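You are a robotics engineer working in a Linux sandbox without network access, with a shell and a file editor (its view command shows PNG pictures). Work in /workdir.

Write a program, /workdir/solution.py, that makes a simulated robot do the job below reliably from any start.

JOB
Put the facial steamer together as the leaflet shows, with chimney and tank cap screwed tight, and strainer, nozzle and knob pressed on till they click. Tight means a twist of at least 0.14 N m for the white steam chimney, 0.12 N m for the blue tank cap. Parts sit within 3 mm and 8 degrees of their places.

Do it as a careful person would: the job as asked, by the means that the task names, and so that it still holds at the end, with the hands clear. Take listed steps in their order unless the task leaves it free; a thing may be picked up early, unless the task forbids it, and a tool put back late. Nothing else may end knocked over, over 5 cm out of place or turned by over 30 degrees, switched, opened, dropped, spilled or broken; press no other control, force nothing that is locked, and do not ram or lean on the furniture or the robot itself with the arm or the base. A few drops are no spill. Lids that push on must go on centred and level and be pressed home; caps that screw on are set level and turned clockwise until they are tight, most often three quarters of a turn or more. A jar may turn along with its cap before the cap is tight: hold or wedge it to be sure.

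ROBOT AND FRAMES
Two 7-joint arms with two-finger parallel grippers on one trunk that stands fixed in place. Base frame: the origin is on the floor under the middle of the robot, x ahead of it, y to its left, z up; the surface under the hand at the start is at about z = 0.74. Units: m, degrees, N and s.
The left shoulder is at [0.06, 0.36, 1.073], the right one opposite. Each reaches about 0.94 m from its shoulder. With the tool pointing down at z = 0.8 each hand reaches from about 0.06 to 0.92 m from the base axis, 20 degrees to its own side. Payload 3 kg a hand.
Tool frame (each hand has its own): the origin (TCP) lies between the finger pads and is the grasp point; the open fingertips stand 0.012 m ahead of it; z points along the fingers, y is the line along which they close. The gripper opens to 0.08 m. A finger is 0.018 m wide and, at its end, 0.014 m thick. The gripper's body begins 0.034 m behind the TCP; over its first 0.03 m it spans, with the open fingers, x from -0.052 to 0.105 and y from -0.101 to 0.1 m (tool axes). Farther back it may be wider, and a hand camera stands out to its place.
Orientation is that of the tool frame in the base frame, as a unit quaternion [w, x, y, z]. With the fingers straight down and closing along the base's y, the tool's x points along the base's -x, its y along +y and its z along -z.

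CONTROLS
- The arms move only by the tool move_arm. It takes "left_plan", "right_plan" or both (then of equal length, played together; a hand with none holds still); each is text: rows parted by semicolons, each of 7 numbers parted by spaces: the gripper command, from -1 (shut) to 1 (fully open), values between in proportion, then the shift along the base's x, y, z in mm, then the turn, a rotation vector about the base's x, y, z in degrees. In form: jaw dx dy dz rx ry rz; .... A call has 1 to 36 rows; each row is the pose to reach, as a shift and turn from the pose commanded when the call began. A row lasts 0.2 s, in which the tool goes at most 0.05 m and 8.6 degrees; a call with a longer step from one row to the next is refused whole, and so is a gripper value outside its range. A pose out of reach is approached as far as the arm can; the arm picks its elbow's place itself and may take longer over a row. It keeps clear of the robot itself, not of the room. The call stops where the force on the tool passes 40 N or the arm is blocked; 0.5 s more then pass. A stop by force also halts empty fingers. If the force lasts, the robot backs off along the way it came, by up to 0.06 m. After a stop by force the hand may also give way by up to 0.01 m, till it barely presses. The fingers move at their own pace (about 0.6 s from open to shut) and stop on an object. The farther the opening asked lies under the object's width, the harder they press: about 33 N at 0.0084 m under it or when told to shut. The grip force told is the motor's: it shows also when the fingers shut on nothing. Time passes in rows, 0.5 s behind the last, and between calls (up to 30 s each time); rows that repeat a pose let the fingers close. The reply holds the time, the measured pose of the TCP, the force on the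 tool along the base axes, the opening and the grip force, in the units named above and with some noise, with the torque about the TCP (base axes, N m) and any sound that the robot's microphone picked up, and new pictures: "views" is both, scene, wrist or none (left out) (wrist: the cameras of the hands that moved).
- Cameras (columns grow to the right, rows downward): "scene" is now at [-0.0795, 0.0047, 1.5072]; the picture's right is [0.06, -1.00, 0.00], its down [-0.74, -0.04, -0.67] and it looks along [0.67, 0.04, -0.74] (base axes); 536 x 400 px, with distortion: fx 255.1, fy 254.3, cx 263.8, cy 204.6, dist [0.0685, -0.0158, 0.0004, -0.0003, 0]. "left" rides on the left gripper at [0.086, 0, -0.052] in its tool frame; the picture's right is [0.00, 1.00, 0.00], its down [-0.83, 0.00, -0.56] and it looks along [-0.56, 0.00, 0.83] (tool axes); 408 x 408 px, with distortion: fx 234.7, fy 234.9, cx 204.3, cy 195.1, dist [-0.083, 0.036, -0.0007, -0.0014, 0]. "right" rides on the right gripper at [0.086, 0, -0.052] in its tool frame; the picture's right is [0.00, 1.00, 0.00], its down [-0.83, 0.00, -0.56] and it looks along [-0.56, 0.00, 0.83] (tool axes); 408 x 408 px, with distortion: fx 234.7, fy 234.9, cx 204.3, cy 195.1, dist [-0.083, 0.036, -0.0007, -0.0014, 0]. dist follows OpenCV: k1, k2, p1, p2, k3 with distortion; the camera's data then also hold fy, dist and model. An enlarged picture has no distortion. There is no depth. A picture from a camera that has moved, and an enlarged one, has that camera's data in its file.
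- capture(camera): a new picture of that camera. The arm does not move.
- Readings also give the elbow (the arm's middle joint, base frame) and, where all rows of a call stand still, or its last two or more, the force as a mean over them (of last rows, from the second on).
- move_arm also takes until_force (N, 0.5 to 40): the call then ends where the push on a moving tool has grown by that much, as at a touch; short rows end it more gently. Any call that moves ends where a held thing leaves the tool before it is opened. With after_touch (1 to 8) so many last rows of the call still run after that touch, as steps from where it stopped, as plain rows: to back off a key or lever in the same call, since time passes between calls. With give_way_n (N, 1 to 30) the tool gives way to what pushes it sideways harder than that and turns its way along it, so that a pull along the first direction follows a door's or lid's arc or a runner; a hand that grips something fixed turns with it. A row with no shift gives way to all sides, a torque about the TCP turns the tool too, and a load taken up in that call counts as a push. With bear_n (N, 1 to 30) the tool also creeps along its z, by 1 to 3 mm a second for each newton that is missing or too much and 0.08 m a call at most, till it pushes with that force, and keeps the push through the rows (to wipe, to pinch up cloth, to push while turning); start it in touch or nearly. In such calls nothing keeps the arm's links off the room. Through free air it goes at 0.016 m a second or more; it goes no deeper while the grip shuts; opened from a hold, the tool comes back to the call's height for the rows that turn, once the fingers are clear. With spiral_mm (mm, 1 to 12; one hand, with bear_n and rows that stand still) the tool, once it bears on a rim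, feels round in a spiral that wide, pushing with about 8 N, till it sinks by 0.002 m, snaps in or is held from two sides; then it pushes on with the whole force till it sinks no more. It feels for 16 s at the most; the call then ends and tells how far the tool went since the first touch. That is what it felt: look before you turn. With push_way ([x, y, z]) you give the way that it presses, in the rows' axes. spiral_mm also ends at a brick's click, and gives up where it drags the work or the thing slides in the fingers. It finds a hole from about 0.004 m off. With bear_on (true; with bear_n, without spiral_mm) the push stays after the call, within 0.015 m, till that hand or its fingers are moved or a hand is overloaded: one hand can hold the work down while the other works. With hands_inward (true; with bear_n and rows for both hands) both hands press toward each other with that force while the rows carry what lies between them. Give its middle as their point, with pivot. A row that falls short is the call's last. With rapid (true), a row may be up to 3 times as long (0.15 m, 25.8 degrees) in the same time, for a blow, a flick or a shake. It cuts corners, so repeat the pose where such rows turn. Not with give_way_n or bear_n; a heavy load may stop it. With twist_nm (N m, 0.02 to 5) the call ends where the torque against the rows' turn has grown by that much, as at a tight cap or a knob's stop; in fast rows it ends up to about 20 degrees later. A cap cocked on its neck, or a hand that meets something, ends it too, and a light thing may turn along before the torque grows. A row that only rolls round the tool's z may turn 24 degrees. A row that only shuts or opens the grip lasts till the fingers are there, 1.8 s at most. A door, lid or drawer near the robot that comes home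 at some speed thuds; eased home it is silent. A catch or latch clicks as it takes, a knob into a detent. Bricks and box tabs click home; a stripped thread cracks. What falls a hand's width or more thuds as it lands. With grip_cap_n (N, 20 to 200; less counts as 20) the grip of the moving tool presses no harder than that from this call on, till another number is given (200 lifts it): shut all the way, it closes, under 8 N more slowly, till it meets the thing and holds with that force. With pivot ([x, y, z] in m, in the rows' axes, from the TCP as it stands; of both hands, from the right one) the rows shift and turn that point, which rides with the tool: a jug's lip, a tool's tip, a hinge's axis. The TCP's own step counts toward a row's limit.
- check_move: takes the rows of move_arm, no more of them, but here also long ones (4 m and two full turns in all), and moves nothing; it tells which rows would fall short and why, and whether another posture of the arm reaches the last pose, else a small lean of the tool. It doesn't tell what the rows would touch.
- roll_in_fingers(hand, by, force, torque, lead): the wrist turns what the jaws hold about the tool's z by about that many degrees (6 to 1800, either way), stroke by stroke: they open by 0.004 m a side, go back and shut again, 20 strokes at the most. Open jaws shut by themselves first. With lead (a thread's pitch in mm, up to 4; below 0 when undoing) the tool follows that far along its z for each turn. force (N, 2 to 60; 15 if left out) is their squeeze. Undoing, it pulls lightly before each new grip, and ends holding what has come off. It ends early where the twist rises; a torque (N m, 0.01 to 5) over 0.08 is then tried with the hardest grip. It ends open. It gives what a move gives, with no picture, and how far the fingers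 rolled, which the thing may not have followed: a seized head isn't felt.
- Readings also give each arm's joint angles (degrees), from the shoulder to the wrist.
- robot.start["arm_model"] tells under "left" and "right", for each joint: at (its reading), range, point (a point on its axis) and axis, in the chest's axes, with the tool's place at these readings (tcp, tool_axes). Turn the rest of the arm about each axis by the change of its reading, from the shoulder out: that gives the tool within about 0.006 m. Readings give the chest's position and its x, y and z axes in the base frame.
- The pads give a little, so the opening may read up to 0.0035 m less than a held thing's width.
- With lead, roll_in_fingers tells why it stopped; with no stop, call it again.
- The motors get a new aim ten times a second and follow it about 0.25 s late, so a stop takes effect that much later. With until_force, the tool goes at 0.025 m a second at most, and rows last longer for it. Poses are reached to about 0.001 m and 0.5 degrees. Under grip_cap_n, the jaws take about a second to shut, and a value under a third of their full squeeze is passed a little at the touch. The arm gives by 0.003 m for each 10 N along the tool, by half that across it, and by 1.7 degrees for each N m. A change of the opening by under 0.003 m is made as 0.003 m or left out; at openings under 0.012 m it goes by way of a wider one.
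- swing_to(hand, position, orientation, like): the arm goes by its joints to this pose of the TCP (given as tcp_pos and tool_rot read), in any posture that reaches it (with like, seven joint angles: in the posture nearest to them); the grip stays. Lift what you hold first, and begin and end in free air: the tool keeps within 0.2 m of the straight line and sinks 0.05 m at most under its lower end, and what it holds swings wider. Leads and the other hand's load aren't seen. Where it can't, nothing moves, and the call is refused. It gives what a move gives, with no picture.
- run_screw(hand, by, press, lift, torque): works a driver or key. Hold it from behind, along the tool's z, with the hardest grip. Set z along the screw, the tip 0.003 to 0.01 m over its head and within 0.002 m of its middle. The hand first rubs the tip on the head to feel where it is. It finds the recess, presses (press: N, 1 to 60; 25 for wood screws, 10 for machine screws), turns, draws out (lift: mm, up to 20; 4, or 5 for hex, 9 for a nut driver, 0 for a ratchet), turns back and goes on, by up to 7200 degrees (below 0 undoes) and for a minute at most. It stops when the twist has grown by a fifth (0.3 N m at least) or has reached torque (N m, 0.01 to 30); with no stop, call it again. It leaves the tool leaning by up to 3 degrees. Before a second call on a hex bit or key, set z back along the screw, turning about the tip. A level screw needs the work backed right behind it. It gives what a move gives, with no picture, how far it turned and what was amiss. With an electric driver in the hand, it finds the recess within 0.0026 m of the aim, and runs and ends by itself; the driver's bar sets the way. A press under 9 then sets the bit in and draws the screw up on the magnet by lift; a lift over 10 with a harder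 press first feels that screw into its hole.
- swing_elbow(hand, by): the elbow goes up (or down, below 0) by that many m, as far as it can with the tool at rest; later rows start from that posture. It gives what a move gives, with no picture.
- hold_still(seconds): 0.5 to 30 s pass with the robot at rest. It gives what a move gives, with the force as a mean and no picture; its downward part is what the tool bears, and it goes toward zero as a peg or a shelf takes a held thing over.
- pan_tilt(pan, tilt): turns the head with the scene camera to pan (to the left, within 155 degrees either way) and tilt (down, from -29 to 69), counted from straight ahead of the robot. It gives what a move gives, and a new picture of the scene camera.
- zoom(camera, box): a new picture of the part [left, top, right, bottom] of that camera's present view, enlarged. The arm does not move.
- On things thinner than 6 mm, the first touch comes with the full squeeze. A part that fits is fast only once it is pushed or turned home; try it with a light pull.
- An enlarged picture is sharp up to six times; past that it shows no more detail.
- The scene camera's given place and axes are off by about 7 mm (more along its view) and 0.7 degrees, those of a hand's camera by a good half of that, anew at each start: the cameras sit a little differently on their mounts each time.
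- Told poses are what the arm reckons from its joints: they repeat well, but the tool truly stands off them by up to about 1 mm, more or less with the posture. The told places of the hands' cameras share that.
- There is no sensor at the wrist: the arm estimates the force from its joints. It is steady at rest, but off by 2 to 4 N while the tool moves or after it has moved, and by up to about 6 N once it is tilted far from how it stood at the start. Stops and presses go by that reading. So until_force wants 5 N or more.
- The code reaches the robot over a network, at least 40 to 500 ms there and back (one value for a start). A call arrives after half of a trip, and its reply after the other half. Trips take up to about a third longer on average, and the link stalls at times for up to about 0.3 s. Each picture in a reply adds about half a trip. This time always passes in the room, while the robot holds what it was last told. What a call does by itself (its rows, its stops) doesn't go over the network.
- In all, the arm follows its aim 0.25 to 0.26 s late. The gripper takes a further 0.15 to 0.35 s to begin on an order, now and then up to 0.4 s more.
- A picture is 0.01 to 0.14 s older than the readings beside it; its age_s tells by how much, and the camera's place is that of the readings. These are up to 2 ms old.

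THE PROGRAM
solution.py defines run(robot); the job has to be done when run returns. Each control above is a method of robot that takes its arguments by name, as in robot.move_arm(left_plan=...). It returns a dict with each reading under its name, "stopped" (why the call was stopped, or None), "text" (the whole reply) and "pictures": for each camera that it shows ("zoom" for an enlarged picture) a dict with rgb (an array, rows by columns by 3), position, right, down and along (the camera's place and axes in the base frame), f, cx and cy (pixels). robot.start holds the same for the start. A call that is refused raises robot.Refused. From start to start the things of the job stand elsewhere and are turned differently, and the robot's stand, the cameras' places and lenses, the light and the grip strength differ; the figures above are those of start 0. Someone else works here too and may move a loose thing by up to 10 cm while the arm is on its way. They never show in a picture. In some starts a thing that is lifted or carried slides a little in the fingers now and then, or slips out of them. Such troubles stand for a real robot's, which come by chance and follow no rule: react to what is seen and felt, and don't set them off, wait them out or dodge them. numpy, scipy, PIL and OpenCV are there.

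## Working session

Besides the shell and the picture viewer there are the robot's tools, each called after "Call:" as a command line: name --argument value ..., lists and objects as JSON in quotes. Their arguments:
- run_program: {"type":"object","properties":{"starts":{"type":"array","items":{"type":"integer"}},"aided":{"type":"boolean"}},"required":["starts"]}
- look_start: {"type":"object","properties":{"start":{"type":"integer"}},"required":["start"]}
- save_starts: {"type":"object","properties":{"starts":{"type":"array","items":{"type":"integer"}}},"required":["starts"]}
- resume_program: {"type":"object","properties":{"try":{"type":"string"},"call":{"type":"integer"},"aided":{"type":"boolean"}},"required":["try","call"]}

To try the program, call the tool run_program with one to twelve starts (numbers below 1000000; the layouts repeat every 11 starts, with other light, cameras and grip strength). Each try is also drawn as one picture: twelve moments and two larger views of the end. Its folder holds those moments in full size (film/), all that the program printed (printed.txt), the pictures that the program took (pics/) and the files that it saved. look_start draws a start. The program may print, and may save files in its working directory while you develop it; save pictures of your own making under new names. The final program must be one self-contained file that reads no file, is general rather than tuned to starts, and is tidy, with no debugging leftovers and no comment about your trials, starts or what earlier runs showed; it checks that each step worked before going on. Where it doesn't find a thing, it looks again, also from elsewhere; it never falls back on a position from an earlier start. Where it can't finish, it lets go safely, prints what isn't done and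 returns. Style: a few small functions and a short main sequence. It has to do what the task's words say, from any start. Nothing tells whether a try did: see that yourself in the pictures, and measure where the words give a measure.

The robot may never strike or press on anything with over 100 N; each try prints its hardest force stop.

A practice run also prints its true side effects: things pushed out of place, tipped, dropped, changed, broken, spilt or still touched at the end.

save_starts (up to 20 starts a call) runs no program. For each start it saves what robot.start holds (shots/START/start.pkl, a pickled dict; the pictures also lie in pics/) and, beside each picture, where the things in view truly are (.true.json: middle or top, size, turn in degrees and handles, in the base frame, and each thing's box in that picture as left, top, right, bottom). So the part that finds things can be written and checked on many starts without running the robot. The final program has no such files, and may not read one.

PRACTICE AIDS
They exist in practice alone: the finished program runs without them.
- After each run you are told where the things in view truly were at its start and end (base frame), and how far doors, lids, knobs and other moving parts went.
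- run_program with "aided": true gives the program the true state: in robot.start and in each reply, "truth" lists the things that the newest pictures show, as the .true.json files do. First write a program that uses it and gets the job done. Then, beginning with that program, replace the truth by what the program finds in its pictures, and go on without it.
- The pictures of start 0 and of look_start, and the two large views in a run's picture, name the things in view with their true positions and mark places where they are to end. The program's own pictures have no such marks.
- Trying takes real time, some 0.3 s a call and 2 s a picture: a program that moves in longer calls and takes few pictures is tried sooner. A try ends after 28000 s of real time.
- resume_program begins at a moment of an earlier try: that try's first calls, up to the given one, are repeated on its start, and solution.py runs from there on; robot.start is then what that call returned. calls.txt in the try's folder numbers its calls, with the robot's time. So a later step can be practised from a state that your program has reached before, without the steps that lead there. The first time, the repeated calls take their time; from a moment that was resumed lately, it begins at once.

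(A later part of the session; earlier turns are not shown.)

```bash
cd /workdir && cat src/e_*.py src/f_*.py src/g_*.py
```

```text
# ---------------------------------------------------------------- the arms

class Setback(Exception):
    """A step didn't go as planned."""


class Chain:
    """An arm's joints: where they put the tool, and which angles reach a pose."""

    EASY = np.array([0, 20, 0, 100, 0, 60, -45])

    def __init__(self, model, chest):
        self.zero, limits = np.array(model["at"]), np.array(model["range"])
        self.least, self.most = limits[:, 0] + (8, 8, 8, 32, 8, 8, 12), limits[:, 1] - (8, 8, 8, 8, 8, 8, 12)
        self.points = carry(chest, np.array(model["point"]) * 1000)
        self.axes = unit(np.array(model["axis"])) @ chest[:3, :3].T
        self.tool = chest @ frame(np.transpose(model["tool_axes"]), np.array(model["tcp"]) * 1000)

    def forward(self, joints):
        """For each row of angles: the tool's pose, and a point on and the direction of every joint's axis."""
        pose, points, axes = np.eye(4) + np.zeros((len(joints), 1, 1)), [], []
        for point, axis, angle in zip(self.points, self.axes, np.radians(joints - self.zero).T):
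            points.append(pose[:, :3, :3] @ point + pose[:, :3, 3])
            axes.append(pose[:, :3, :3] @ axis)
            twist = frame(np.cross(np.eye(3), axis), np.cross(point, axis)) - np.diag([0, 0, 0, 1])
            pose = pose @ (np.eye(4) + np.sin(angle)[:, None, None] * twist
                           + (1 - np.cos(angle))[:, None, None] * (twist @ twist))
        return pose @ self.tool, np.stack(points, 1), np.stack(axes, 1)

    def solve(self, poses, joints, rounds=25):
        """Angles near the given ones that reach each pose, and whether they do."""
        for left in range(rounds, -1, -1):
            tool, points, axes = self.forward(joints)
            twist = Rotation.from_matrix(poses[:, :3, :3] @ tool[:, :3, :3].swapaxes(1, 2)).as_rotvec()
            error = np.c_[(poses - tool)[:, :3, 3] / 300, twist]
            if not left:
                return joints, length(error) < .006
            slopes = np.concatenate([np.cross(axes, tool[:, None, :3, 3] - points) / 300, axes], 2)
            slopes *= np.where((joints <= self.least) | (joints >= self.most), .2 + .8 * (left % 2), 1)[..., None]
            ease = np.radians(self.EASY - joints) * (0, 0, .25, 0, .03, 0, 0) * (left > 5)
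            error = error / np.maximum(length(error) / .7, 1)[:, None] - (ease[:, None] @ slopes)[:, 0]
            step = slopes @ np.linalg.solve(slopes.swapaxes(1, 2) @ slopes + .002 * np.eye(6), error[..., None])
            joints = np.clip(joints + np.degrees(step[..., 0] + ease), self.least, self.most)

    def postures(self, poses):
        """Easy angles for each pose, and whether they reach it."""
        heading = bearing((poses[:, :3, 3] - self.points[0]).T)
        joints = self.EASY + np.outer(heading * self.axes[0, 2], np.eye(7)[0])
        across = self.forward(joints)[0][:, :3, :2].swapaxes(1, 2) @ poses[:, :3, :2]
        roll = bearing([across[:, 0, 0] + across[:, 1, 1], across[:, 1, 0] - across[:, 0, 1]])
        joints[:, 6] += roll * (self.axes[6] @ self.tool[:3, 2])
        return self.solve(poses, np.clip(joints, self.least, self.most))


class Arm:
    """One arm with its gripper and its camera."""

    def __init__(self, robot, side):
        start = robot.start
        self.robot, self.side, self.lens = robot, side, start["pictures"][side]
        chest = frame(np.transpose(start["chest axes"]), np.array(start["chest position"]) * 1000)
        self.chain = Chain(start["arm_model"][side], chest)
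        self.clicked = False
        self.note(start)
        self.mount, self.mount_error, self.white = inverse(self.pose) @ View(self.lens).told, np.eye(4), 0
        self.home = shift(*self.chain.points[0] * (1, 1.3, 1) + (260, 0, 0)) @ DOWN
        self.opening, self.load, self.grasp = 80, None, None
        self.goal, self.ill_tried = self.home, []

    def note(self, reply):
        def read(name):
            return np.array(reply[f"{self.side}_{name}"])
        self.pose = frame(Rotation.from_quat(np.roll(read("tool_rot"), -1)).as_matrix(), read("tcp_pos") * 1000)
        self.joints, self.width = read("joint angles"), read("width") * 1000
        self.stopped, self.text = reply.get("stopped") or "", reply.get("text", "")
        self.clicked |= bool(re.search("heard:.*(snap|click)", self.text))

    def control(self, name, **arguments):
        """Runs one of the robot's own routines with this hand."""
        self.note(getattr(self.robot, name)(hand=self.side, **arguments))

    def swing(self, pose, joints):
        turning = np.roll(Rotation.from_matrix(pose[:3, :3]).as_quat(), 1)
        self.control("swing_to", position=(pose[:3, 3] / 1000).tolist(), orientation=turning.tolist(), like=joints.tolist())

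    def play(self, rows, **options):
        """Takes the tool through poses, one to a row. False if it was stopped."""
        origin = self.pose
        for batch in np.array_split(rows, (len(rows) + 35) // 36):
            turns = Rotation.from_matrix(batch[:, :3, :3] @ origin[:3, :3].T).as_rotvec(degrees=True)
            table = np.c_[np.full(len(batch), self.opening / 40 - 1), (batch - origin)[:, :3, 3], turns]
            plan = ";".join(" ".join(f"{value:.3f}" for value in row) for row in table)
            self.note(self.robot.move_arm(**{f"{self.side}_plan": plan}, **options))
            if self.load and self.width < self.grasp.width / 3:
                self.load = None
                raise Setback("it slipped out of the fingers")
            if self.stopped or apart(self.pose, batch[-1]) > 15:
                break
            origin = batch[-1]
        return not self.stopped

    def move(self, *poses, pace=45, **options):
        """Takes the tool along straight lines through the poses, at a pace in mm a row."""
        lines = [between(here, there, pace, min(pace, 8.2)) for here, there in zip((self.pose, *poses), poses)]
        return self.play(sum(lines, []) + [poses[-1]] * 2, **options)

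    def grip(self, opening):
        self.opening = min(opening, 80)
        self.play([self.pose])

    def shape(self):
        """Points all over the hand and what it holds, in the tool's frame."""
        load = [carry(inverse(self.grasp.pose), self.load.solid.skin(6))] if self.load else []
        return np.vstack([BODY, fingers(self.width), fingers(max(self.opening, self.width)), *load])

    def look(self, place, span):
        """An enlarged picture of that many mm round a place."""
        seen = carry(inverse(self.pose @ self.mount @ self.mount_error), place)[0]
        flat, size = np.clip(seen[:2] / max(seen[2], 1), -1, 1), len(self.lens["rgb"])
        bend = np.polyval([*self.lens["dist"][1::-1], 1], flat @ flat)
        half = np.clip(self.lens["f"] * span / max(seen[2], 1), size / 6, size) // 2
        middle = np.clip(flat * bend * self.lens["f"] + (self.lens["cx"], self.lens["cy"]), half, size - half).round()
        reply = self.robot.zoom(camera=self.side, box=np.r_[middle - half, middle + half].astype(int).tolist())
        view = View(reply["pictures"]["zoom"], self.mount_error, self.white)
        self.pose = view.told @ inverse(self.mount)
        view.screens = [(FINGER, self.pose @ place) for place in finger_places(self.width)]
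        return view


# ---------------------------------------------------------------- planning grasps

TIGHT, SAFE, ROOMY = 1, 5, 15  # margins for the fingers, for the rest of the hand and for travel
GAPS, GAP_COSTS = np.array([-2, 4, 8, 12]), np.array([3, 1, .3, 0])  # room for a finger to open; at the first it may brush
STAND_OFF = 70


class Relief:
    """The heights of the table and of things on it, to the millimetre."""

    CORNER, SIZE = (150, -800), (1000, 1650)

    def __init__(self, level, things=(), board=None):
        top, self.board = np.full(self.SIZE, level, np.float32), board
        for solid, pose in things:
            points = carry(pose, solid.skin(1.5))
            np.maximum.at(top, self.cells(points), points[:, 2].astype(np.float32))
        self.tops = {margin: cv2.dilate(top, np.ones((2 * margin + 1,) * 2)) for margin in (TIGHT, SAFE, ROOMY)}

    def cells(self, points):
        return tuple(np.clip(points[..., i] - self.CORNER[i], 0, self.SIZE[i] - 1).astype(int) for i in (0, 1))

    def height(self, points, margin=TIGHT):
        return self.tops[margin][self.cells(points)]

    def on_table(self, points, margin):
        """For each point, whether it is over the table by these margins, as far as its edges are known."""
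        if self.board is None:
            return np.ones(points.shape[:-1], bool)
        places, (low, high) = carry(inverse(self.board), points)[..., :2], TABLE_SPAN + np.multiply(margin, [[1], [-1]])
        return ((low < places) & (places < high)).all(-1)

    def lift(self, poses, points, margin):
        """How far each pose must rise for the points that ride on it to keep the margin."""
        points = carry(poses.astype(np.float32), points.astype(np.float32))
        return (self.height(points, margin) - points[..., 2]).max(-1) + margin

    def wrist_lift(self, chain, joints):
        wrists = chain.forward(joints)[1][:, 5, None] + WRIST
        return (self.height(wrists, ROOMY) - wrists[..., 2]).max(-1)

    def lattice(self, spacing):
        """A grid of points on the relief."""
        x, y = (np.arange(corner, corner + size, spacing) for corner, size in zip(self.CORNER, self.SIZE))
        points = grid(x, y, [0]).reshape(len(x), len(y), 3)
        return points + self.height(points)[..., None] * (0, 0, 1)

    def rest(self, solid, attitude, places):
        """The poses of a solid in that attitude, let down onto the relief with its middle over each place."""
        poses = np.tile(attitude @ shift(*-solid.middle), (len(places), 1, 1))
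        poses[:, :3, 3] += places
        poses[:, 2, 3] += self.lift(poses, solid.skin(solid.reach / 3), TIGHT) - TIGHT
        return poses


@dataclass(eq=False)
class Grasp:
    """A pose of the tool in a part's frame; any spin of it about the part's axis holds as well."""
    pose: np.ndarray
    width: float
    cost: float = 0


@dataclass
class Stance:
    """A way for one arm to have a part in hand at some pose, or by the fall above it."""
    arm: Arm
    grasp: Grasp
    tool: np.ndarray
    fall: float
    gap: float
    cost: float
    joints: np.ndarray

    @property
    def opening(self):
        return self.grasp.width + np.clip(2 * self.gap, 3.3, 16)

    @property
    def pose(self):
        return shift(0, 0, -self.fall) @ self.tool @ inverse(self.grasp.pose)


@lru_cache
def grasps_of(part):
    """The grasps, straight or leaning, on the way to which the hand doesn't meet the part."""
    def room(poses, points):
        return part.solid.distance(carry(poses, points)).min()

    def fits(grasp):
        way_in = np.array([grasp.pose @ shift(0, 0, -back) for back in range(0, STAND_OFF, 8)])
        return (grasp.width < 68 and room(grasp.pose, fingers(grasp.width)) > -2.3
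                and room(way_in, fingers(grasp.width + 8)) > 1 and room(way_in, BODY) > 4)
    across = [Grasp(shift(0, offset, height) @ DOWN @ turn(y=lean) @ shift(0, 0, -depth), width,
                    rank * .4 + (depth - 3) * .15 + abs(lean) / 60 + (lean != 0))
              for rank, (height, width, offset) in enumerate(part.holds)
              for depth, lean in grid((3, 7), range(-144, 145, 12))]
    end_to_end = [Grasp(shift(*part.solid.middle) @ turn(x=side) @ shift(0, 0, -depth), part.solid.high[2], 3)
                  for side, depth in grid((-90, 90), (0, 6))]
    return [grasp for grasp in across + end_to_end if fits(grasp)]


def free_tools(relief, grasp, poses, fall):
    """The tool's poses with the part at these, raised by up to the fall, that leave the hand room.

    Each comes with its fall, the gap by which a finger can open, and its cost.
    """
    tools = poses @ grasp.pose
    tools = tools[tilt_of(tools) > 100]
    rises = relief.lift(tools, BODY, SAFE)
    tools, rises = tools[rises <= fall], np.maximum(rises[rises <= fall], 0)
    if not len(tools):
        return []
    rises = np.maximum.accumulate([np.maximum(relief.lift(tools, fingers(grasp.width + 2 * gap), TIGHT), rises)
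                                   for gap in GAPS])
    costs = np.where(rises <= fall, rises / 3 + GAP_COSTS[:, None], np.inf)
    best = costs.argmin(0), np.arange(len(tools))
    tools[:, 2, 3] += rises[best]
    costs = costs[best] + np.clip(relief.lift(tools, BODY, ROOMY) / 8, 0, 1.5) + ((180 - tilt_of(tools)) / 50) ** 2
    for back in (15, 35, STAND_OFF):
        away = tools @ shift(0, 0, -back)
        costs[relief.lift(away, BODY, SAFE) > 0] = np.inf
        costs[(relief.lift(away, fingers(grasp.width + 8), TIGHT) > 0) & (best[0] > 0)] = np.inf
    return [option for option in zip(tools, rises[best], GAPS[best[0]], costs) if option[-1] < np.inf]


def strain(arm, relief, tools):
    """Joint angles for each pose of the tool, and a cost for being awkward, far off, ill-tried or out of bounds."""
    joints, reached = arm.chain.postures(tools)
    room = np.minimum(joints - arm.chain.least, arm.chain.most - joints)
    ends = np.stack([tools[:, :3, 3], arm.chain.forward(joints)[1][:, 5]], 1)
    crossed = np.maximum(-np.sign(arm.home[1, 3]) * ends[..., 1] - 150, 0).max(1)
    costs = (np.maximum(1 - room / 25, 0) ** 2).sum(1) * 2 + abs(joints - arm.joints).max(1) / 150 + crossed / 100
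    for pose in arm.ill_tried:
        costs += 3 * ((length((tools - pose)[:, :3, 3]) < 1.5 * STAND_OFF) & (length((tools - pose)[:, :3, :3]).max(1) < .4))
    clear = (relief.wrist_lift(arm.chain, joints) <= 0) & relief.on_table(ends, [(-500, 0), (70, 0)]).all(1)
    return joints, np.where(reached & clear, costs, np.inf)


def alike(part, pose):
    """The poses in which a part is the same as in this one."""
    level = turn(z=bearing(pose[2 if 3 < tilt_of(pose) < 177 else 0]))
    spun = pose @ level @ SPINS[::15] if part.solid.round else pose @ SPINS[::90]
    return np.vstack([spun, spun @ shift(*2 * part.solid.middle) @ DOWN]) if part.reversible else spun


def stances(arms, relief, poses, grasps, fall=0, least_gap=-2):
    """For each arm and grasp, the cheapest stance with the part at one of the poses, or up to the fall above it."""
    options = [(grasp, *option) for grasp in grasps for option in free_tools(relief, grasp, poses, fall)
               if option[2] >= least_gap]
    found = {}
    for arm in arms if options else ():
        all_joints, strains = strain(arm, relief, np.array([option[1] for option in options]))
        for (grasp, *option, cost), joints, extra in zip(options, all_joints, strains):
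            if cost + extra < (found[arm, grasp].cost if (arm, grasp) in found else np.inf):
                found[arm, grasp] = Stance(arm, grasp, *option, cost + extra, joints)
    return found


def free_spots(relief, board, radius):
    """A few level places with room round them, where both arms reach."""
    places = relief.lattice(5)
    heights, on_board = places[..., 2], carry(inverse(board), places)
    uneven = cv2.morphologyEx(heights, cv2.MORPH_GRADIENT, np.ones((3, 3))) > 1
    level, room = (5 * cv2.distanceTransform(np.uint8(~taken), cv2.DIST_L2, 5)
                   for taken in (uneven, on_board[..., 2] > BOARD.high[2] + 3))
    merit = np.minimum(room - radius, 110) - length(places[..., :2] - (500, 0)) / 5
    merit[(level < radius + 10) | (on_board[..., 0] < -270) | (abs(on_board[..., 1]) > 420)] = -np.inf
    for _ in range(4):
        best = places[np.unravel_index(merit.argmax(), merit.shape)]
        yield best
        merit[length(places - best) < 90] = -np.inf


def destinations(bench, part, relief, mount):
    """Where a part may be put next, with the cost of the detour.

    That is its seat, if it is to be mounted; else upright on a spot from which it gets there; else on its side.
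    """
    seat = alike(part, shift(0, 0, part.proud) @ bench.seat(part))
    if mount:
        yield 0, seat
    seats = stances(bench.arms, relief, seat, grasps_of(part), part.guide)
    spots = list(free_spots(relief, bench.board, part.solid.high[0]))
    for spot in spots:
        standing = alike(part, shift(*spot))
        if stances(bench.arms, relief, standing, {grasp for _, grasp in seats}, 0, 4).keys() & seats.keys():
            yield 6, standing
    for spot in spots[:2] if part.lying else ():
        yield 16, np.vstack([alike(part, relief.rest(part.solid, spin @ turn(y=part.lying), spot[None])[0])
                             for spin in SPINS[::45]])


def best_route(bench, part, picks, mount):
    """The cheapest of the picks, the put that goes with it, and whether that is at the part's seat."""
    relief, best, least = bench.relief(part), None, np.inf
    arms, grasps = ({key[i] for key in picks} for i in (0, 1))
    for detour, poses in destinations(bench, part, relief, mount) if picks else ():
        puts = stances(arms, relief, poses, grasps, 0 if detour else part.guide)
        for key in picks.keys() & puts.keys():
            cost = detour + picks[key].cost + key[1].cost + puts[key].cost
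            if cost < least:
                best, least = (picks[key], puts[key], not detour), cost
        if least < detour + 9:
            break
    return best


def picks_of(bench, part, relief):
    return stances(bench.arms, relief, alike(part, part.pose), grasps_of(part), least_gap=4)


def next_pick(bench, part, waiting=()):
    """The part to take up next and its stance: this one, or a neighbour that is in its way. None if neither helps."""
    def route(*gone):
        return best_route(bench, part, picks_of(bench, part, bench.relief(part, *gone)), part is bench.due())
    direct = route()
    if direct or len(waiting) > 1:
        return direct and (part, direct[0])
    others = [other for other in bench.parts if other.pose is not None and other not in (part, *waiting)]
    near = sorted(others, key=lambda other: length(other.middle - part.middle) - other.solid.reach)[:4]
    for group in [*combinations(near, 1), *combinations(near, 2)]:
        if route(*group):
            for other in group:
                if pick := next_pick(bench, other, (part, *waiting)):
                    return pick
    return None


def hemmed_in(bench, part):
    """Whether a loose part will be much harder to take up once the parts before it are mounted."""
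    def effort(relief):
        return min((pick.cost + pick.grasp.cost for pick in picks_of(bench, part, relief).values()), default=np.inf)
    if part.pose is None or part is bench.due() or length(part.middle - bench.base[:3, 3]) > 230:
        return False
    earlier = bench.parts[:bench.parts.index(part)]
    later = effort(bench.relief(part, *earlier, extra=[(bench.assembled(earlier), bench.base)]))
    return later > 8 and later > effort(bench.relief(part, *earlier)) + 5


# ---------------------------------------------------------------- keeping track of things

class Bench:
    """The robot's arms and what is known of the things on the table."""

    def __init__(self, robot):
        self.robot, self.arms = robot, [Arm(robot, side) for side in ("left", "right")]
        self.parts, self.assembly = make_parts(), BASE
        self.base = self.board = self.leaflet = None
        self.surveyed = False

    def due(self):
        """The first part that isn't done."""
        return next((part for part in self.parts if part.state != "done"), None)

    def seat(self, part):
        return self.base @ shift(*part.seat)

    def on_seat(self, part):
        """Whether the part is due, and was last seen level and on its seat, or waiting there to be fastened."""
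        if part is not self.due() or part.pose is None:
            return False
        off = carry(inverse(self.seat(part)), part.middle)[0] - part.solid.middle
        tilt = tilt_of(part.pose) if not part.reversible else 90 - abs(tilt_of(part.pose) - 90)
        return length(off[:2]) < 2.5 and -3 < off[2] < 3 + 1.5 * part.proud and tilt < 6

    def assembled(self, parts):
        return Solid(*BASE.pieces, *(piece.moved(part.seat) for part in parts for piece in part.solid.pieces))

    def finish(self, part):
        part.state, part.pose = "done", None
        self.assembly = self.assembled([part for part in self.parts if part.state == "done"])

    def things(self, *but):
        """The solids that stand on the board and the table, with their poses."""
        fixed = [(self.assembly, self.base), (BLOCK, self.board), (LEAFLET, self.leaflet)]
        return fixed + [(part.solid, part.pose) for part in self.parts if part.pose is not None and part not in but]

    def relief(self, *but, extra=()):
        if self.board is None:
            return Relief(TABLE_HEIGHT + 280)
        return Relief(self.board[2, 3] + TABLE_LEVEL, [(BOARD, self.board), *self.things(*but), *extra], self.board)

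    def ground(self):
        """The relief of what loose parts may rest on."""
        return Relief(self.board[2, 3] + TABLE_LEVEL, [(BOARD, self.board), *self.things()[:2]], self.board)
```

```bash
cd /workdir && cat src/h_*.py src/i_*.py src/j_*.py
```

```text
# ---------------------------------------------------------------- moving about

def travel(bench, arm, goal, near=None):
    """Takes the tool to a pose by an even turn of every joint, lifted clear of everything on the way."""
    for other in bench.arms:
        if other is not arm and apart(other.pose, other.home) > 30 and goal is not arm.home:
            travel(bench, other, other.home)
    arm.goal = goal
    joints = (arm.chain.postures(goal[None]) if near is None else arm.chain.solve(goal[None], near[None]))[0][0]
    line = np.linspace(arm.joints, joints, 2 * int(max(apart(arm.pose, goal) / 42, abs(joints - arm.joints).max() / 8)) + 3)
    poses, relief = arm.chain.forward(line)[0], bench.relief(arm.load)
    poses[0], poses[-1] = arm.pose, goal
    lifts = np.maximum(relief.lift(poses, arm.shape(), ROOMY), relief.wrist_lift(arm.chain, line))
    needed = maximum_filter1d(poses[:, 2, 3] + lifts, 5)
    poses[:, 2, 3] = np.maximum(poses[:, 2, 3], np.minimum(np.maximum.accumulate(needed), np.maximum.accumulate(needed[::-1])[::-1]))
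    if not arm.move(*poses[::2], goal):
        raise Setback(f"the {arm.side} arm was stopped on its way")
    if apart(arm.pose, goal) > 5:
        high = poses[:, 2, 3].max() + 80
        arm.move(shift(0, 0, high - arm.pose[2, 3]) @ arm.pose)
        arm.swing(shift(0, 0, high - goal[2, 3]) @ goal, joints)
        if not arm.move(goal) or apart(arm.pose, goal) > 5:
            raise Setback(f"the {arm.side} arm doesn't get there")


def observe(bench, place, distance, heading, span):
    """A picture of a place from about that far and that heading, taken by the hand that gets there best."""
    relief, tries = bench.relief(), grid((0, -30, 30, -60, 60), (0, 15, 30))
    tools = np.array([turn(z=heading + aside) @ turn(y=-tilt) @ DOWN for aside, tilt in tries])
    options = []
    for arm in bench.arms:
        tools[:, :3, 3] = place - tools[:, :3, :3] @ (arm.mount[:3, 3] + distance * CLEAR_SIGHT)
        tools[:, 2, 3] += np.maximum(relief.lift(tools, arm.shape(), ROOMY), 0)
        joints, costs = strain(arm, relief, tools)
        costs += abs(tries).sum(1) / 30 + abs(place[1] - arm.home[1, 3]) / 200
        options.append((costs.min(), arm, tools[costs.argmin()].copy(), joints[costs.argmin()]))
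    cost, arm, tool, joints = min(options, key=lambda option: option[0])
    if np.isinf(cost):
        return []
    arm.opening = 80
    travel(bench, arm, tool, joints)
    return [arm.look(place, span)]


# ---------------------------------------------------------------- finding things

PLAIN, PASSABLE = .24, .16  # merits of a sighting, from its edges, its colour and the number of pictures


def calibrate(arm):
    """Finds how the hand's camera sits on its mount, and what white looks like to it, from the shut fingers."""
    arm.grip(0)
    view = arm.look(arm.pose[:3, 3], 48)
    view.screens, starts = [], [arm.pose @ shift(0, y, z) for y, z in grid(range(-9, 10, 3), range(-12, 13, 3))]
    rough, share = settle(SHUT_PADS, starts, [view.shrunk(.5)], (4, 4, 4, 0, 0, 0), (2, 1.5, 1, .7, .5, .3))
    if share < LIKELY:
        raise Setback(f"the {arm.side} camera doesn't show its fingers")
    pads = settle(SHUT_PADS, [rough], [view], (4, 4, 4, 0, 0, 0), (.5, .3, .2, .1, .1))[0]
    arm.mount_error = inverse(view.told) @ arm.pose @ inverse(pads) @ view.told
    white = carry(pads, grid([9], (-11, -10, 10, 11), (-3, 0, 3, 6)))
    arm.white, arm.opening = np.median(tints(sample(view.rgb, view.pixels(white))), 0) - FINGER_COLOUR, 80


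def find_base(bench):
    """Looks for the base and the leaflet with the head's camera, turning the head if need be."""
    table = Relief(TABLE_HEIGHT)
    for pan in (0, 25, -25):
        bench.robot.pan_tilt(pan=pan, tilt=47)
        view = View(bench.robot.zoom(camera="scene", box=[108, 80, 428, 320])["pictures"]["zoom"])
        view.white = np.percentile(tints(view.rgb).reshape(-1, 3), (50, 50, 85), 0).diagonal()
        starts = [pose for pose, _ in search(BASE, (0, 0, 0), [view], table, SPINS[range(-60, 61, 8)], breadth=4000)]
        base, share = settle(BASE, starts, [view], (15, 15, 10, .5, .5, 5), (10, 7, 5, 3, 2))
        if share > LIKELY:
            starts = [base @ shift(x, y, TABLE_LEVEL) @ turn(y=-60) for x, y in grid((175, 195), range(-45, 46, 15))]
            leaflet = settle(LEAFLET, starts, [view], (10, 10, 3, 0, 0, 3), (10, 7, 5, 3, 2))[0]
            bench.base = bench.board = levelled(shift(0, 0, TABLE_HEIGHT - TABLE_LEVEL - base[2, 3]) @ base)
            bench.leaflet = bench.base @ inverse(base) @ leaflet
            return
    raise Setback("the steamer's base is not in sight")


def locate_base(bench, views, starts=None):
    """Fits the base, with what is mounted on it, near where it was. Returns its pose as these pictures have it."""
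    steps = sorted(grid((0, -14, 14), (0, -14, 14), (0, -10, 10)), key=length)
    starts = starts or [bench.base @ shift(x, y, 0) @ turn(z=angle) for x, y, angle in steps]
    pose, share = settle(bench.assembly, starts, views, (8, 8, 2, .3, .3, 3), (6, 4, 3, 2, 1.3, .8, .5),
                         bench.things()[1:], enough=SURE)
    if share < LIKELY:
        raise Setback("the steamer's base is not where it was")
    bench.base = levelled(pose)
    return pose


def survey(bench, heading):
    """Takes pictures of the board and the table round it, and finds the base in them."""
    places = [(x * way, y, TABLE_LEVEL) for y, way in zip(range(-440, 441, 220), (1, -1, 1, -1, 1)) for x in (-190, 0, 190)]
    views = sum((observe(bench, place, 380, heading, 460) for place in carry(bench.board, places)), [])
    try:
        locate_base(bench, views)
    except Setback:
        ground = Relief(bench.board[2, 3] + BOARD.high[2], board=bench.board)
        locate_base(bench, views, [pose for pose, _ in search(BASE, (0, 0, 0), views, ground, SPINS[::8], breadth=2000)])
    if not bench.surveyed:
        bench.board, bench.leaflet = bench.base, bench.base @ inverse(bench.board) @ bench.leaflet
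        bench.leaflet = settle(LEAFLET, [bench.leaflet], views, (5, 5, 2, 0, 0, 1), (4, 3, 2, 1.5))[0]
        bench.surveyed = True
    return views


def attitudes_of(part):
    """The ways a part may rest: on either end, tipped over an edge, or on its side."""
    spins = SPINS[:1 if part.solid.round else 90:15]
    tips = [turn(z=heading) @ turn(y=tilt) for heading, tilt in grid(range(0, 360, 90), (12, 22, 32))]
    standing = [tip @ spin for tip in (np.eye(4), DOWN, *tips) for spin in spins]
    return np.array([*standing, *(SPINS[::15] @ turn(y=part.lying) if part.lying else ())])


def steadied(part, pose):
    """The nearest attitude in which the part rests on a level surface."""
    tilt = min((0, part.lying, 180), key=lambda angle: abs(angle - tilt_of(pose)))
    side = bearing(pose[2]) if part.solid.round else 90 * round(bearing(pose[2]) / 90)
    up = (pose @ turn(z=side) @ turn(y=tilt))[:3, 2]
    return frame(Rotation.align_vectors([0, 0, 1], up)[0].as_matrix() @ pose[:3, :3])


def examine(bench, part, start, views, blurs):
    """The part's pose near the start, at rest on the level unless the pictures tell otherwise; and its share."""
    solid, others = part.solid, bench.things(part)
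    free, free_share = settle(solid, [start], views, (8, 8, 3, 8, 8, 15), blurs, others)
    rested = bench.ground().rest(solid, steadied(part, free), carry(free, solid.middle))
    steady, share = settle(solid, rested, views, (8, 8, .6, 0, 0, 15), blurs, others)
    return (steady, share) if share > free_share - .04 else (free, free_share)


def either_end(bench, part, start, views, blurs):
    """The like, for a part that may also be the other way up; it is taken for upright where that is in doubt."""
    def evidence(found):
        pose, share = found
        edges = sum(view.edges(part.solid, pose, bench.things(part))[2].sum() for view in views)
        return edges * (share - .25) * (.85 if tilt_of(pose) > 135 else 1)
    found = examine(bench, part, start, views, blurs)
    flipped = found[0] @ shift(*2 * part.solid.middle) @ DOWN
    return found if part.reversible else max(found, examine(bench, part, flipped, views, blurs), key=evidence)


def recognise(bench, part, views):
    """Poses at which the pictures may show the part, the likeliest first, each with its merit."""
    found, others = [], bench.things(part)
    for pose, score in search(part.solid, part.colour, views, bench.ground(), attitudes_of(part), others):
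        nearest = best_views(views, part.solid, pose, others)
        pose, share = examine(bench, part, pose, nearest, FAR_BLURS)
        found.append((pose, share ** 2 * score ** .5 * min(len(nearest) / 2, 1), nearest))
    (pose, merit, nearest), *rest = sorted(found, key=lambda entry: -entry[1])
    return [(either_end(bench, part, pose, nearest, FAR_BLURS)[0], merit), *(entry[:2] for entry in rest)]


def track_down(bench, part, views):
    """The part's pose, after a close look at each place where the pictures may show it; or None."""
    best, places = (None, PASSABLE), []
    for pose, _ in recognise(bench, part, views):
        place = carry(pose, part.solid.middle)[0]
        if best[1] < PLAIN and all(length(place - other) > 40 for other in places):
            places.append(place)
            close = observe(bench, place, 220, 40, 200) + observe(bench, place, 220, -40, 200)
            best = max([best, *recognise(bench, part, close)], key=lambda entry: entry[1])
    return best[0]


def take_stock(bench, views):
    """Finds the loose parts: where they were, else where they plainly show, else by looking closer."""
    loose = sorted((part for part in bench.parts if part.state != "done"), key=lambda part: -part.solid.reach)
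    for part in loose:
        if part.pose is not None and (nearest := best_views(views, part.solid, part.pose, bench.things(part))):
            pose, share = examine(bench, part, part.pose, nearest, FAR_BLURS)
            part.pose = pose if share > SURE else None
    for part in loose:
        if part.pose is None and not part.missed:
            pose, merit = recognise(bench, part, views)[0]
            part.pose = pose if merit > PLAIN else None
    for part in loose:
        if part.pose is None:
            part.pose = track_down(bench, part, views)
    for part in loose:
        part.state = "seated" if bench.on_seat(part) else "hemmed" if hemmed_in(bench, part) else "loose"
    return all(part.pose is not None for part in loose)


# ---------------------------------------------------------------- handling parts

def approach(arm, part, *poses):
    """Takes the open fingers slowly round a part, stopping at a touch."""
    arm.move(*poses, pace=5, until_force=10)
    if apart(arm.pose, poses[-1]) > 3:
        raise Setback(f"the fingers met something on the way to the {part.name}")


def pick(bench, part, stance):
    """Takes a part up, looking at it on the way. Leaves it if that shows that it needs another grasp."""
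    arm, grasp, relief = stance.arm, stance.grasp, bench.relief(part)
    arm.opening, part.pose = stance.opening, stance.pose
    travel(bench, arm, stance.tool @ shift(0, 0, -STAND_OFF), stance.joints)
    for back in (25, 0):
        pose, share = either_end(bench, part, part.pose, [arm.look(part.middle, 2 * part.solid.reach + 40)], NEAR_BLURS)
        if share < SURE:
            part.pose, part.missed = None, True
            raise Setback(f"the {part.name} is not where it was")
        moved, part.pose = apart(part.pose, pose), pose
        options = [option for option in free_tools(relief, grasp, pose[None], 1) if option[2] >= 4]
        if moved > (8 if back else 4) or not options:
            arm.move(stance.tool @ shift(0, 0, -STAND_OFF), pace=15)
            return
        stance.tool, stance.fall, stance.gap, _ = options[0]
        arm.opening = stance.opening
        approach(arm, part, stance.tool @ shift(0, 0, -back))
    arm.grip(0)
    if abs(arm.width + 1 - grasp.width) > 3.5:
        raise Setback(f"the fingers didn't close on the {part.name} as they should")
    arm.load, arm.grasp, part.state = part, grasp, "loose"
    arm.move(shift(0, 0, 20) @ arm.pose, pace=10)


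def look_in_hand(arm):
    """Finds how the part lies in the fingers. Returns the picture, which also shows what is under it."""
    part, inside = arm.load, inverse(arm.grasp.pose)
    view = arm.look(carry(arm.pose @ inside, part.solid.middle / 2)[0], 2 * part.solid.reach + 90)
    starts = [arm.pose @ shift(0, 0, slide) @ turn(y=lean) @ inside for lean, slide in grid((0, -15, 15, -30, 30), (0, 6))]
    part.pose, share = settle(part.solid, starts[:1], [view], (1, .5, 1, .2, 1, .2), NEAR_BLURS[3:], pivot=arm.pose)
    if share < CLEAR:
        slid = settle(part.solid, starts, [view], (2, .5, 4, .2, 8, .2), NEAR_BLURS[1:], pivot=arm.pose, enough=CLEAR)
        part.pose, share = slid if slid[1] > share + .03 else (part.pose, share)
    if share < LIKELY:
        raise Setback(f"the {part.name} doesn't lie in the fingers as it should")
    arm.grasp = Grasp(inverse(part.pose) @ arm.pose, arm.grasp.width)
    return view


def hover(bench, arm, mount):
    """Carries the part to just over where it goes next. Returns its stance there, and whether that is its seat."""
    part = arm.load
    for _ in range(4):
        route = best_route(bench, part, {(arm, arm.grasp): Stance(arm, arm.grasp, arm.pose, 0, 0, 0, arm.joints)}, mount)
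        if not route:
            break
        _, stance, seated = route
        rise = bench.relief(part).lift(stance.pose[None], part.solid.skin(3), SAFE)[0]
        travel(bench, arm, shift(0, 0, max(rise - stance.fall, 0) + 6) @ stance.tool, stance.joints)
        view, goal = look_in_hand(arm), stance.pose
        if seated:
            goal = inverse(bench.base) @ goal
            goal = locate_base(bench, [view]) @ goal
        for option in free_tools(bench.relief(part), arm.grasp, goal[None], 2 + seated * part.guide):
            if apart(shift(0, 0, stance.fall - option[1]) @ option[0], stance.tool) < 6:
                return Stance(arm, arm.grasp, *option, stance.joints), seated
    raise Setback(f"the {part.name} can't be put anywhere as it is held")


def put(bench, arm, mount):
    """Lowers the part onto its seat, feeling for the way in if need be, or onto a free spot; and lets it go."""
    part = arm.load
    stance, seated = hover(bench, arm, mount)
    above = shift(0, 0, (arm.pose - stance.tool)[2, 3]) @ stance.tool
    arm.clicked = False
    arm.move(above, above, shift(0, 0, -8 * (stance.fall < 2.5)) @ stance.tool, pace=4, until_force=8)
    if seated and (arm.pose - stance.tool)[2, 3] > 2.5 and not arm.clicked:
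        arm.play([arm.pose] * 3, bear_n=10, spiral_mm=4, push_way=[0, 0, -1])
        if (arm.pose - stance.tool)[2, 3] > 3 + part.proud and not arm.clicked:
            raise Setback(f"the {part.name} doesn't go in")
    part.pose, part.clicked = stance.pose, arm.clicked
    let_go(arm, stance.opening)
    if seated:
        inspect(bench, arm, part)


def set_down(bench, arm):
    """Puts what is held on a free spot; just as it hangs, if there is no better way."""
    try:
        put(bench, arm, mount=False)
    except Setback:
        if arm.load:
            spot = next(free_spots(bench.relief(arm.load), bench.board, 60))
            travel(bench, arm, frame(arm.pose[:3, :3], spot + (0, 0, 140)))
            arm.move(frame(arm.pose[:3, :3], spot), pace=5, until_force=8)
            let_go(arm, arm.width + 10)


def let_go(arm, opening):
    arm.load = None
    arm.grip(opening)
    arm.move(arm.pose @ shift(0, 0, -20), pace=5)
    arm.move(arm.pose @ shift(0, 0, 20 - STAND_OFF), pace=25)


def inspect(bench, arm, part):
    """How far above its seat a part sits, looked at from other sides too if it doesn't seem to be there."""
    place, span = carry(bench.seat(part), part.solid.middle)[0], 2 * part.solid.reach + 90
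    for heading in (None, 50, -50):
        views = [arm.look(place, span)] if heading is None else observe(bench, place, 200, heading, span)
        seat = locate_base(bench, views) @ shift(*part.seat) if views else bench.seat(part)
        starts = [seat @ shift(0, 0, height) for height in (0, 4, 8, 12)]
        pose, share = settle(part.solid, starts, views, (1, 1, 3, 2, 2, 1), NEAR_BLURS[2:], bench.things(part))
        part.pose = pose if share > LIKELY else part.pose
        if share > LIKELY and bench.on_seat(part):
            part.state = "seated"
            return (inverse(seat) @ pose)[2, 3]
    raise Setback(f"the {part.name} is not on its seat")


def stand_over(bench, part, arm, tool, joints):
    """Takes the open or shut hand over a seated part. Returns the tool's pose, set right by a look from there."""
    travel(bench, arm, shift(0, 0, 30) @ tool, joints)
    tool, part.pose = inverse(bench.base) @ tool, shift(0, 0, part.proud) @ bench.seat(part)
    locate_base(bench, [arm.look(part.middle, 2 * part.solid.reach + 120)])
    return bench.base @ tool


def press(bench, part):
    """Presses a seated part home with the shut fingers. True once it has clicked."""
    tips = [Grasp(shift(0, 0, part.solid.high[2] + 5) @ DOWN @ turn(y=lean) @ shift(0, 0, -7), 0) for lean in range(-60, 61, 12)]
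    options = stances(bench.arms, bench.relief(part), alike(part, bench.seat(part)), tips)
    if not options:
        raise Setback(f"there is no room to press the {part.name}")
    stance = min(options.values(), key=lambda option: option.cost)
    arm, arm.opening, arm.clicked = stance.arm, 0, part.clicked
    tool = stand_over(bench, part, arm, stance.tool, stance.joints)
    for force in (30, 38):
        if not arm.clicked:
            arm.move(shift(0, 0, 8) @ tool, shift(0, 0, -25) @ tool, pace=4, until_force=force)
    part.clicked = arm.clicked
    arm.move(shift(0, 0, 30) @ tool, pace=10)
    return part.clicked


def widest_stroke(bench, part, grasp):
    """The arm, the tool's pose and the joints from which a part can be turned clockwise, and by how much."""
    relief, tools, options = bench.relief(part), bench.seat(part) @ SPINS[::-15] @ grasp.pose, []
    blocked = np.maximum(relief.lift(tools, BODY, SAFE), relief.lift(tools, fingers(grasp.width + 24), TIGHT)) > 0
    for arm in bench.arms:
        joints, costs = strain(arm, relief, tools)
        costs = np.where(blocked, np.inf, costs + np.clip(relief.lift(tools, BODY, ROOMY) / 4, 0, 3))
        for first, steps in grid(range(len(tools)), (8, 6, 4, 2)):
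            run = (first + np.arange(steps + 1)) % len(tools)
            if abs(np.diff(joints[run], axis=0)).max() < 30:
                options.append((costs[run].max() + 40 / steps, arm, tools[first], joints[first], 15 * steps))
    cost, *best = min(options, key=lambda option: option[0], default=[np.inf])
    if np.isinf(cost):
        raise Setback(f"there is no room to turn the {part.name}")
    return best


def screw(bench, part):
    """Turns a seated part clockwise, stroke by stroke. True once it is tight and down on its seat."""
    grasp = min(grasps_of(part), key=lambda option: option.cost)
    arm, tool, joints, stroke = widest_stroke(bench, part, grasp)
    arm.opening = grasp.width + 16
    tool = stand_over(bench, part, arm, shift(0, 0, part.proud) @ tool, joints)
    approach(arm, part, shift(0, 0, 25) @ tool, tool)

    def resists(angle, twist):
        arm.move(shift(0, 0, (arm.pose - tool)[2, 3]) @ tool)
        arm.control("roll_in_fingers", by=int(angle), force=30, torque=twist, lead=3)
        return "torque" in arm.stopped

    def base_turned():
        before = bench.base
        return abs(bearing((inverse(before) @ locate_base(bench, [arm.look(part.middle, 300)]))[:, 0])) > 3

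    run_down = any(resists(stroke, 1.2 * part.twist) for _ in range(720 // stroke))
    tight = run_down and any(resists(10, 2 * part.twist) or base_turned() for _ in range(4))
    let_go(arm, arm.opening)
    return inspect(bench, arm, part) < part.proud / 2 and tight


# ---------------------------------------------------------------- the job

def advance(bench):
    """Does the next thing that brings the part that is due nearer to being mounted."""
    due = bench.due()
    for arm in bench.arms:
        if arm.load:
            return put(bench, arm, mount=arm.load is due)
    if due.pose is None:
        raise Setback(f"the {due.name} is not in sight")
    if due.state == "seated":
        if not due.fastening or {"screw": screw, "click": press}[due.fastening](bench, due):
            return bench.finish(due)
        raise Setback(f"the {due.name} is not fast yet")
    for part in [part for part in bench.parts if part.state == "hemmed"] + [due]:
        if choice := next_pick(bench, part):
            return pick(bench, *choice)
    raise Setback(f"no grasp reaches the {due.name}")


def clear_hands(bench):
    """Sets down what is held, and takes the hands away from the things."""
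    for arm in bench.arms:
        if arm.load:
            set_down(bench, arm)
        elif apart(arm.pose, arm.home) > 30:
            let_go(arm, arm.width + 10)
    for arm in bench.arms:
        travel(bench, arm, arm.home)


def get_bearings(bench):
    """Finds out where everything is, at the start and after a setback; from other sides too if a part is missing."""
    clear_hands(bench)
    if bench.board is None:
        for arm in bench.arms:
            calibrate(arm)
        find_base(bench)
    for heading in (0, 50, -50):
        if take_stock(bench, survey(bench, heading)):
            break


def run(robot):
    bench, setbacks, in_doubt = Bench(robot), [], True
    for _ in range(200):
        try:
            if in_doubt:
                get_bearings(bench)
            in_doubt = False
            advance(bench)
        except (Setback, robot.Refused) as trouble:
            print("Setback:", trouble)
            setbacks, in_doubt = setbacks + [bench.due()], True
            for arm in bench.arms:
                arm.ill_tried.append(arm.goal)
        if not bench.due() or setbacks.count(bench.due()) > 5:
            break
    try:
        clear_hands(bench)
    except (Setback, robot.Refused) as trouble:
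        print("The hands may not be clear:", trouble)
    undone = [part.name for part in bench.parts if part.state != "done"]
    print("Not done: " + ", ".join(undone) if undone else "The steamer is assembled.")
```

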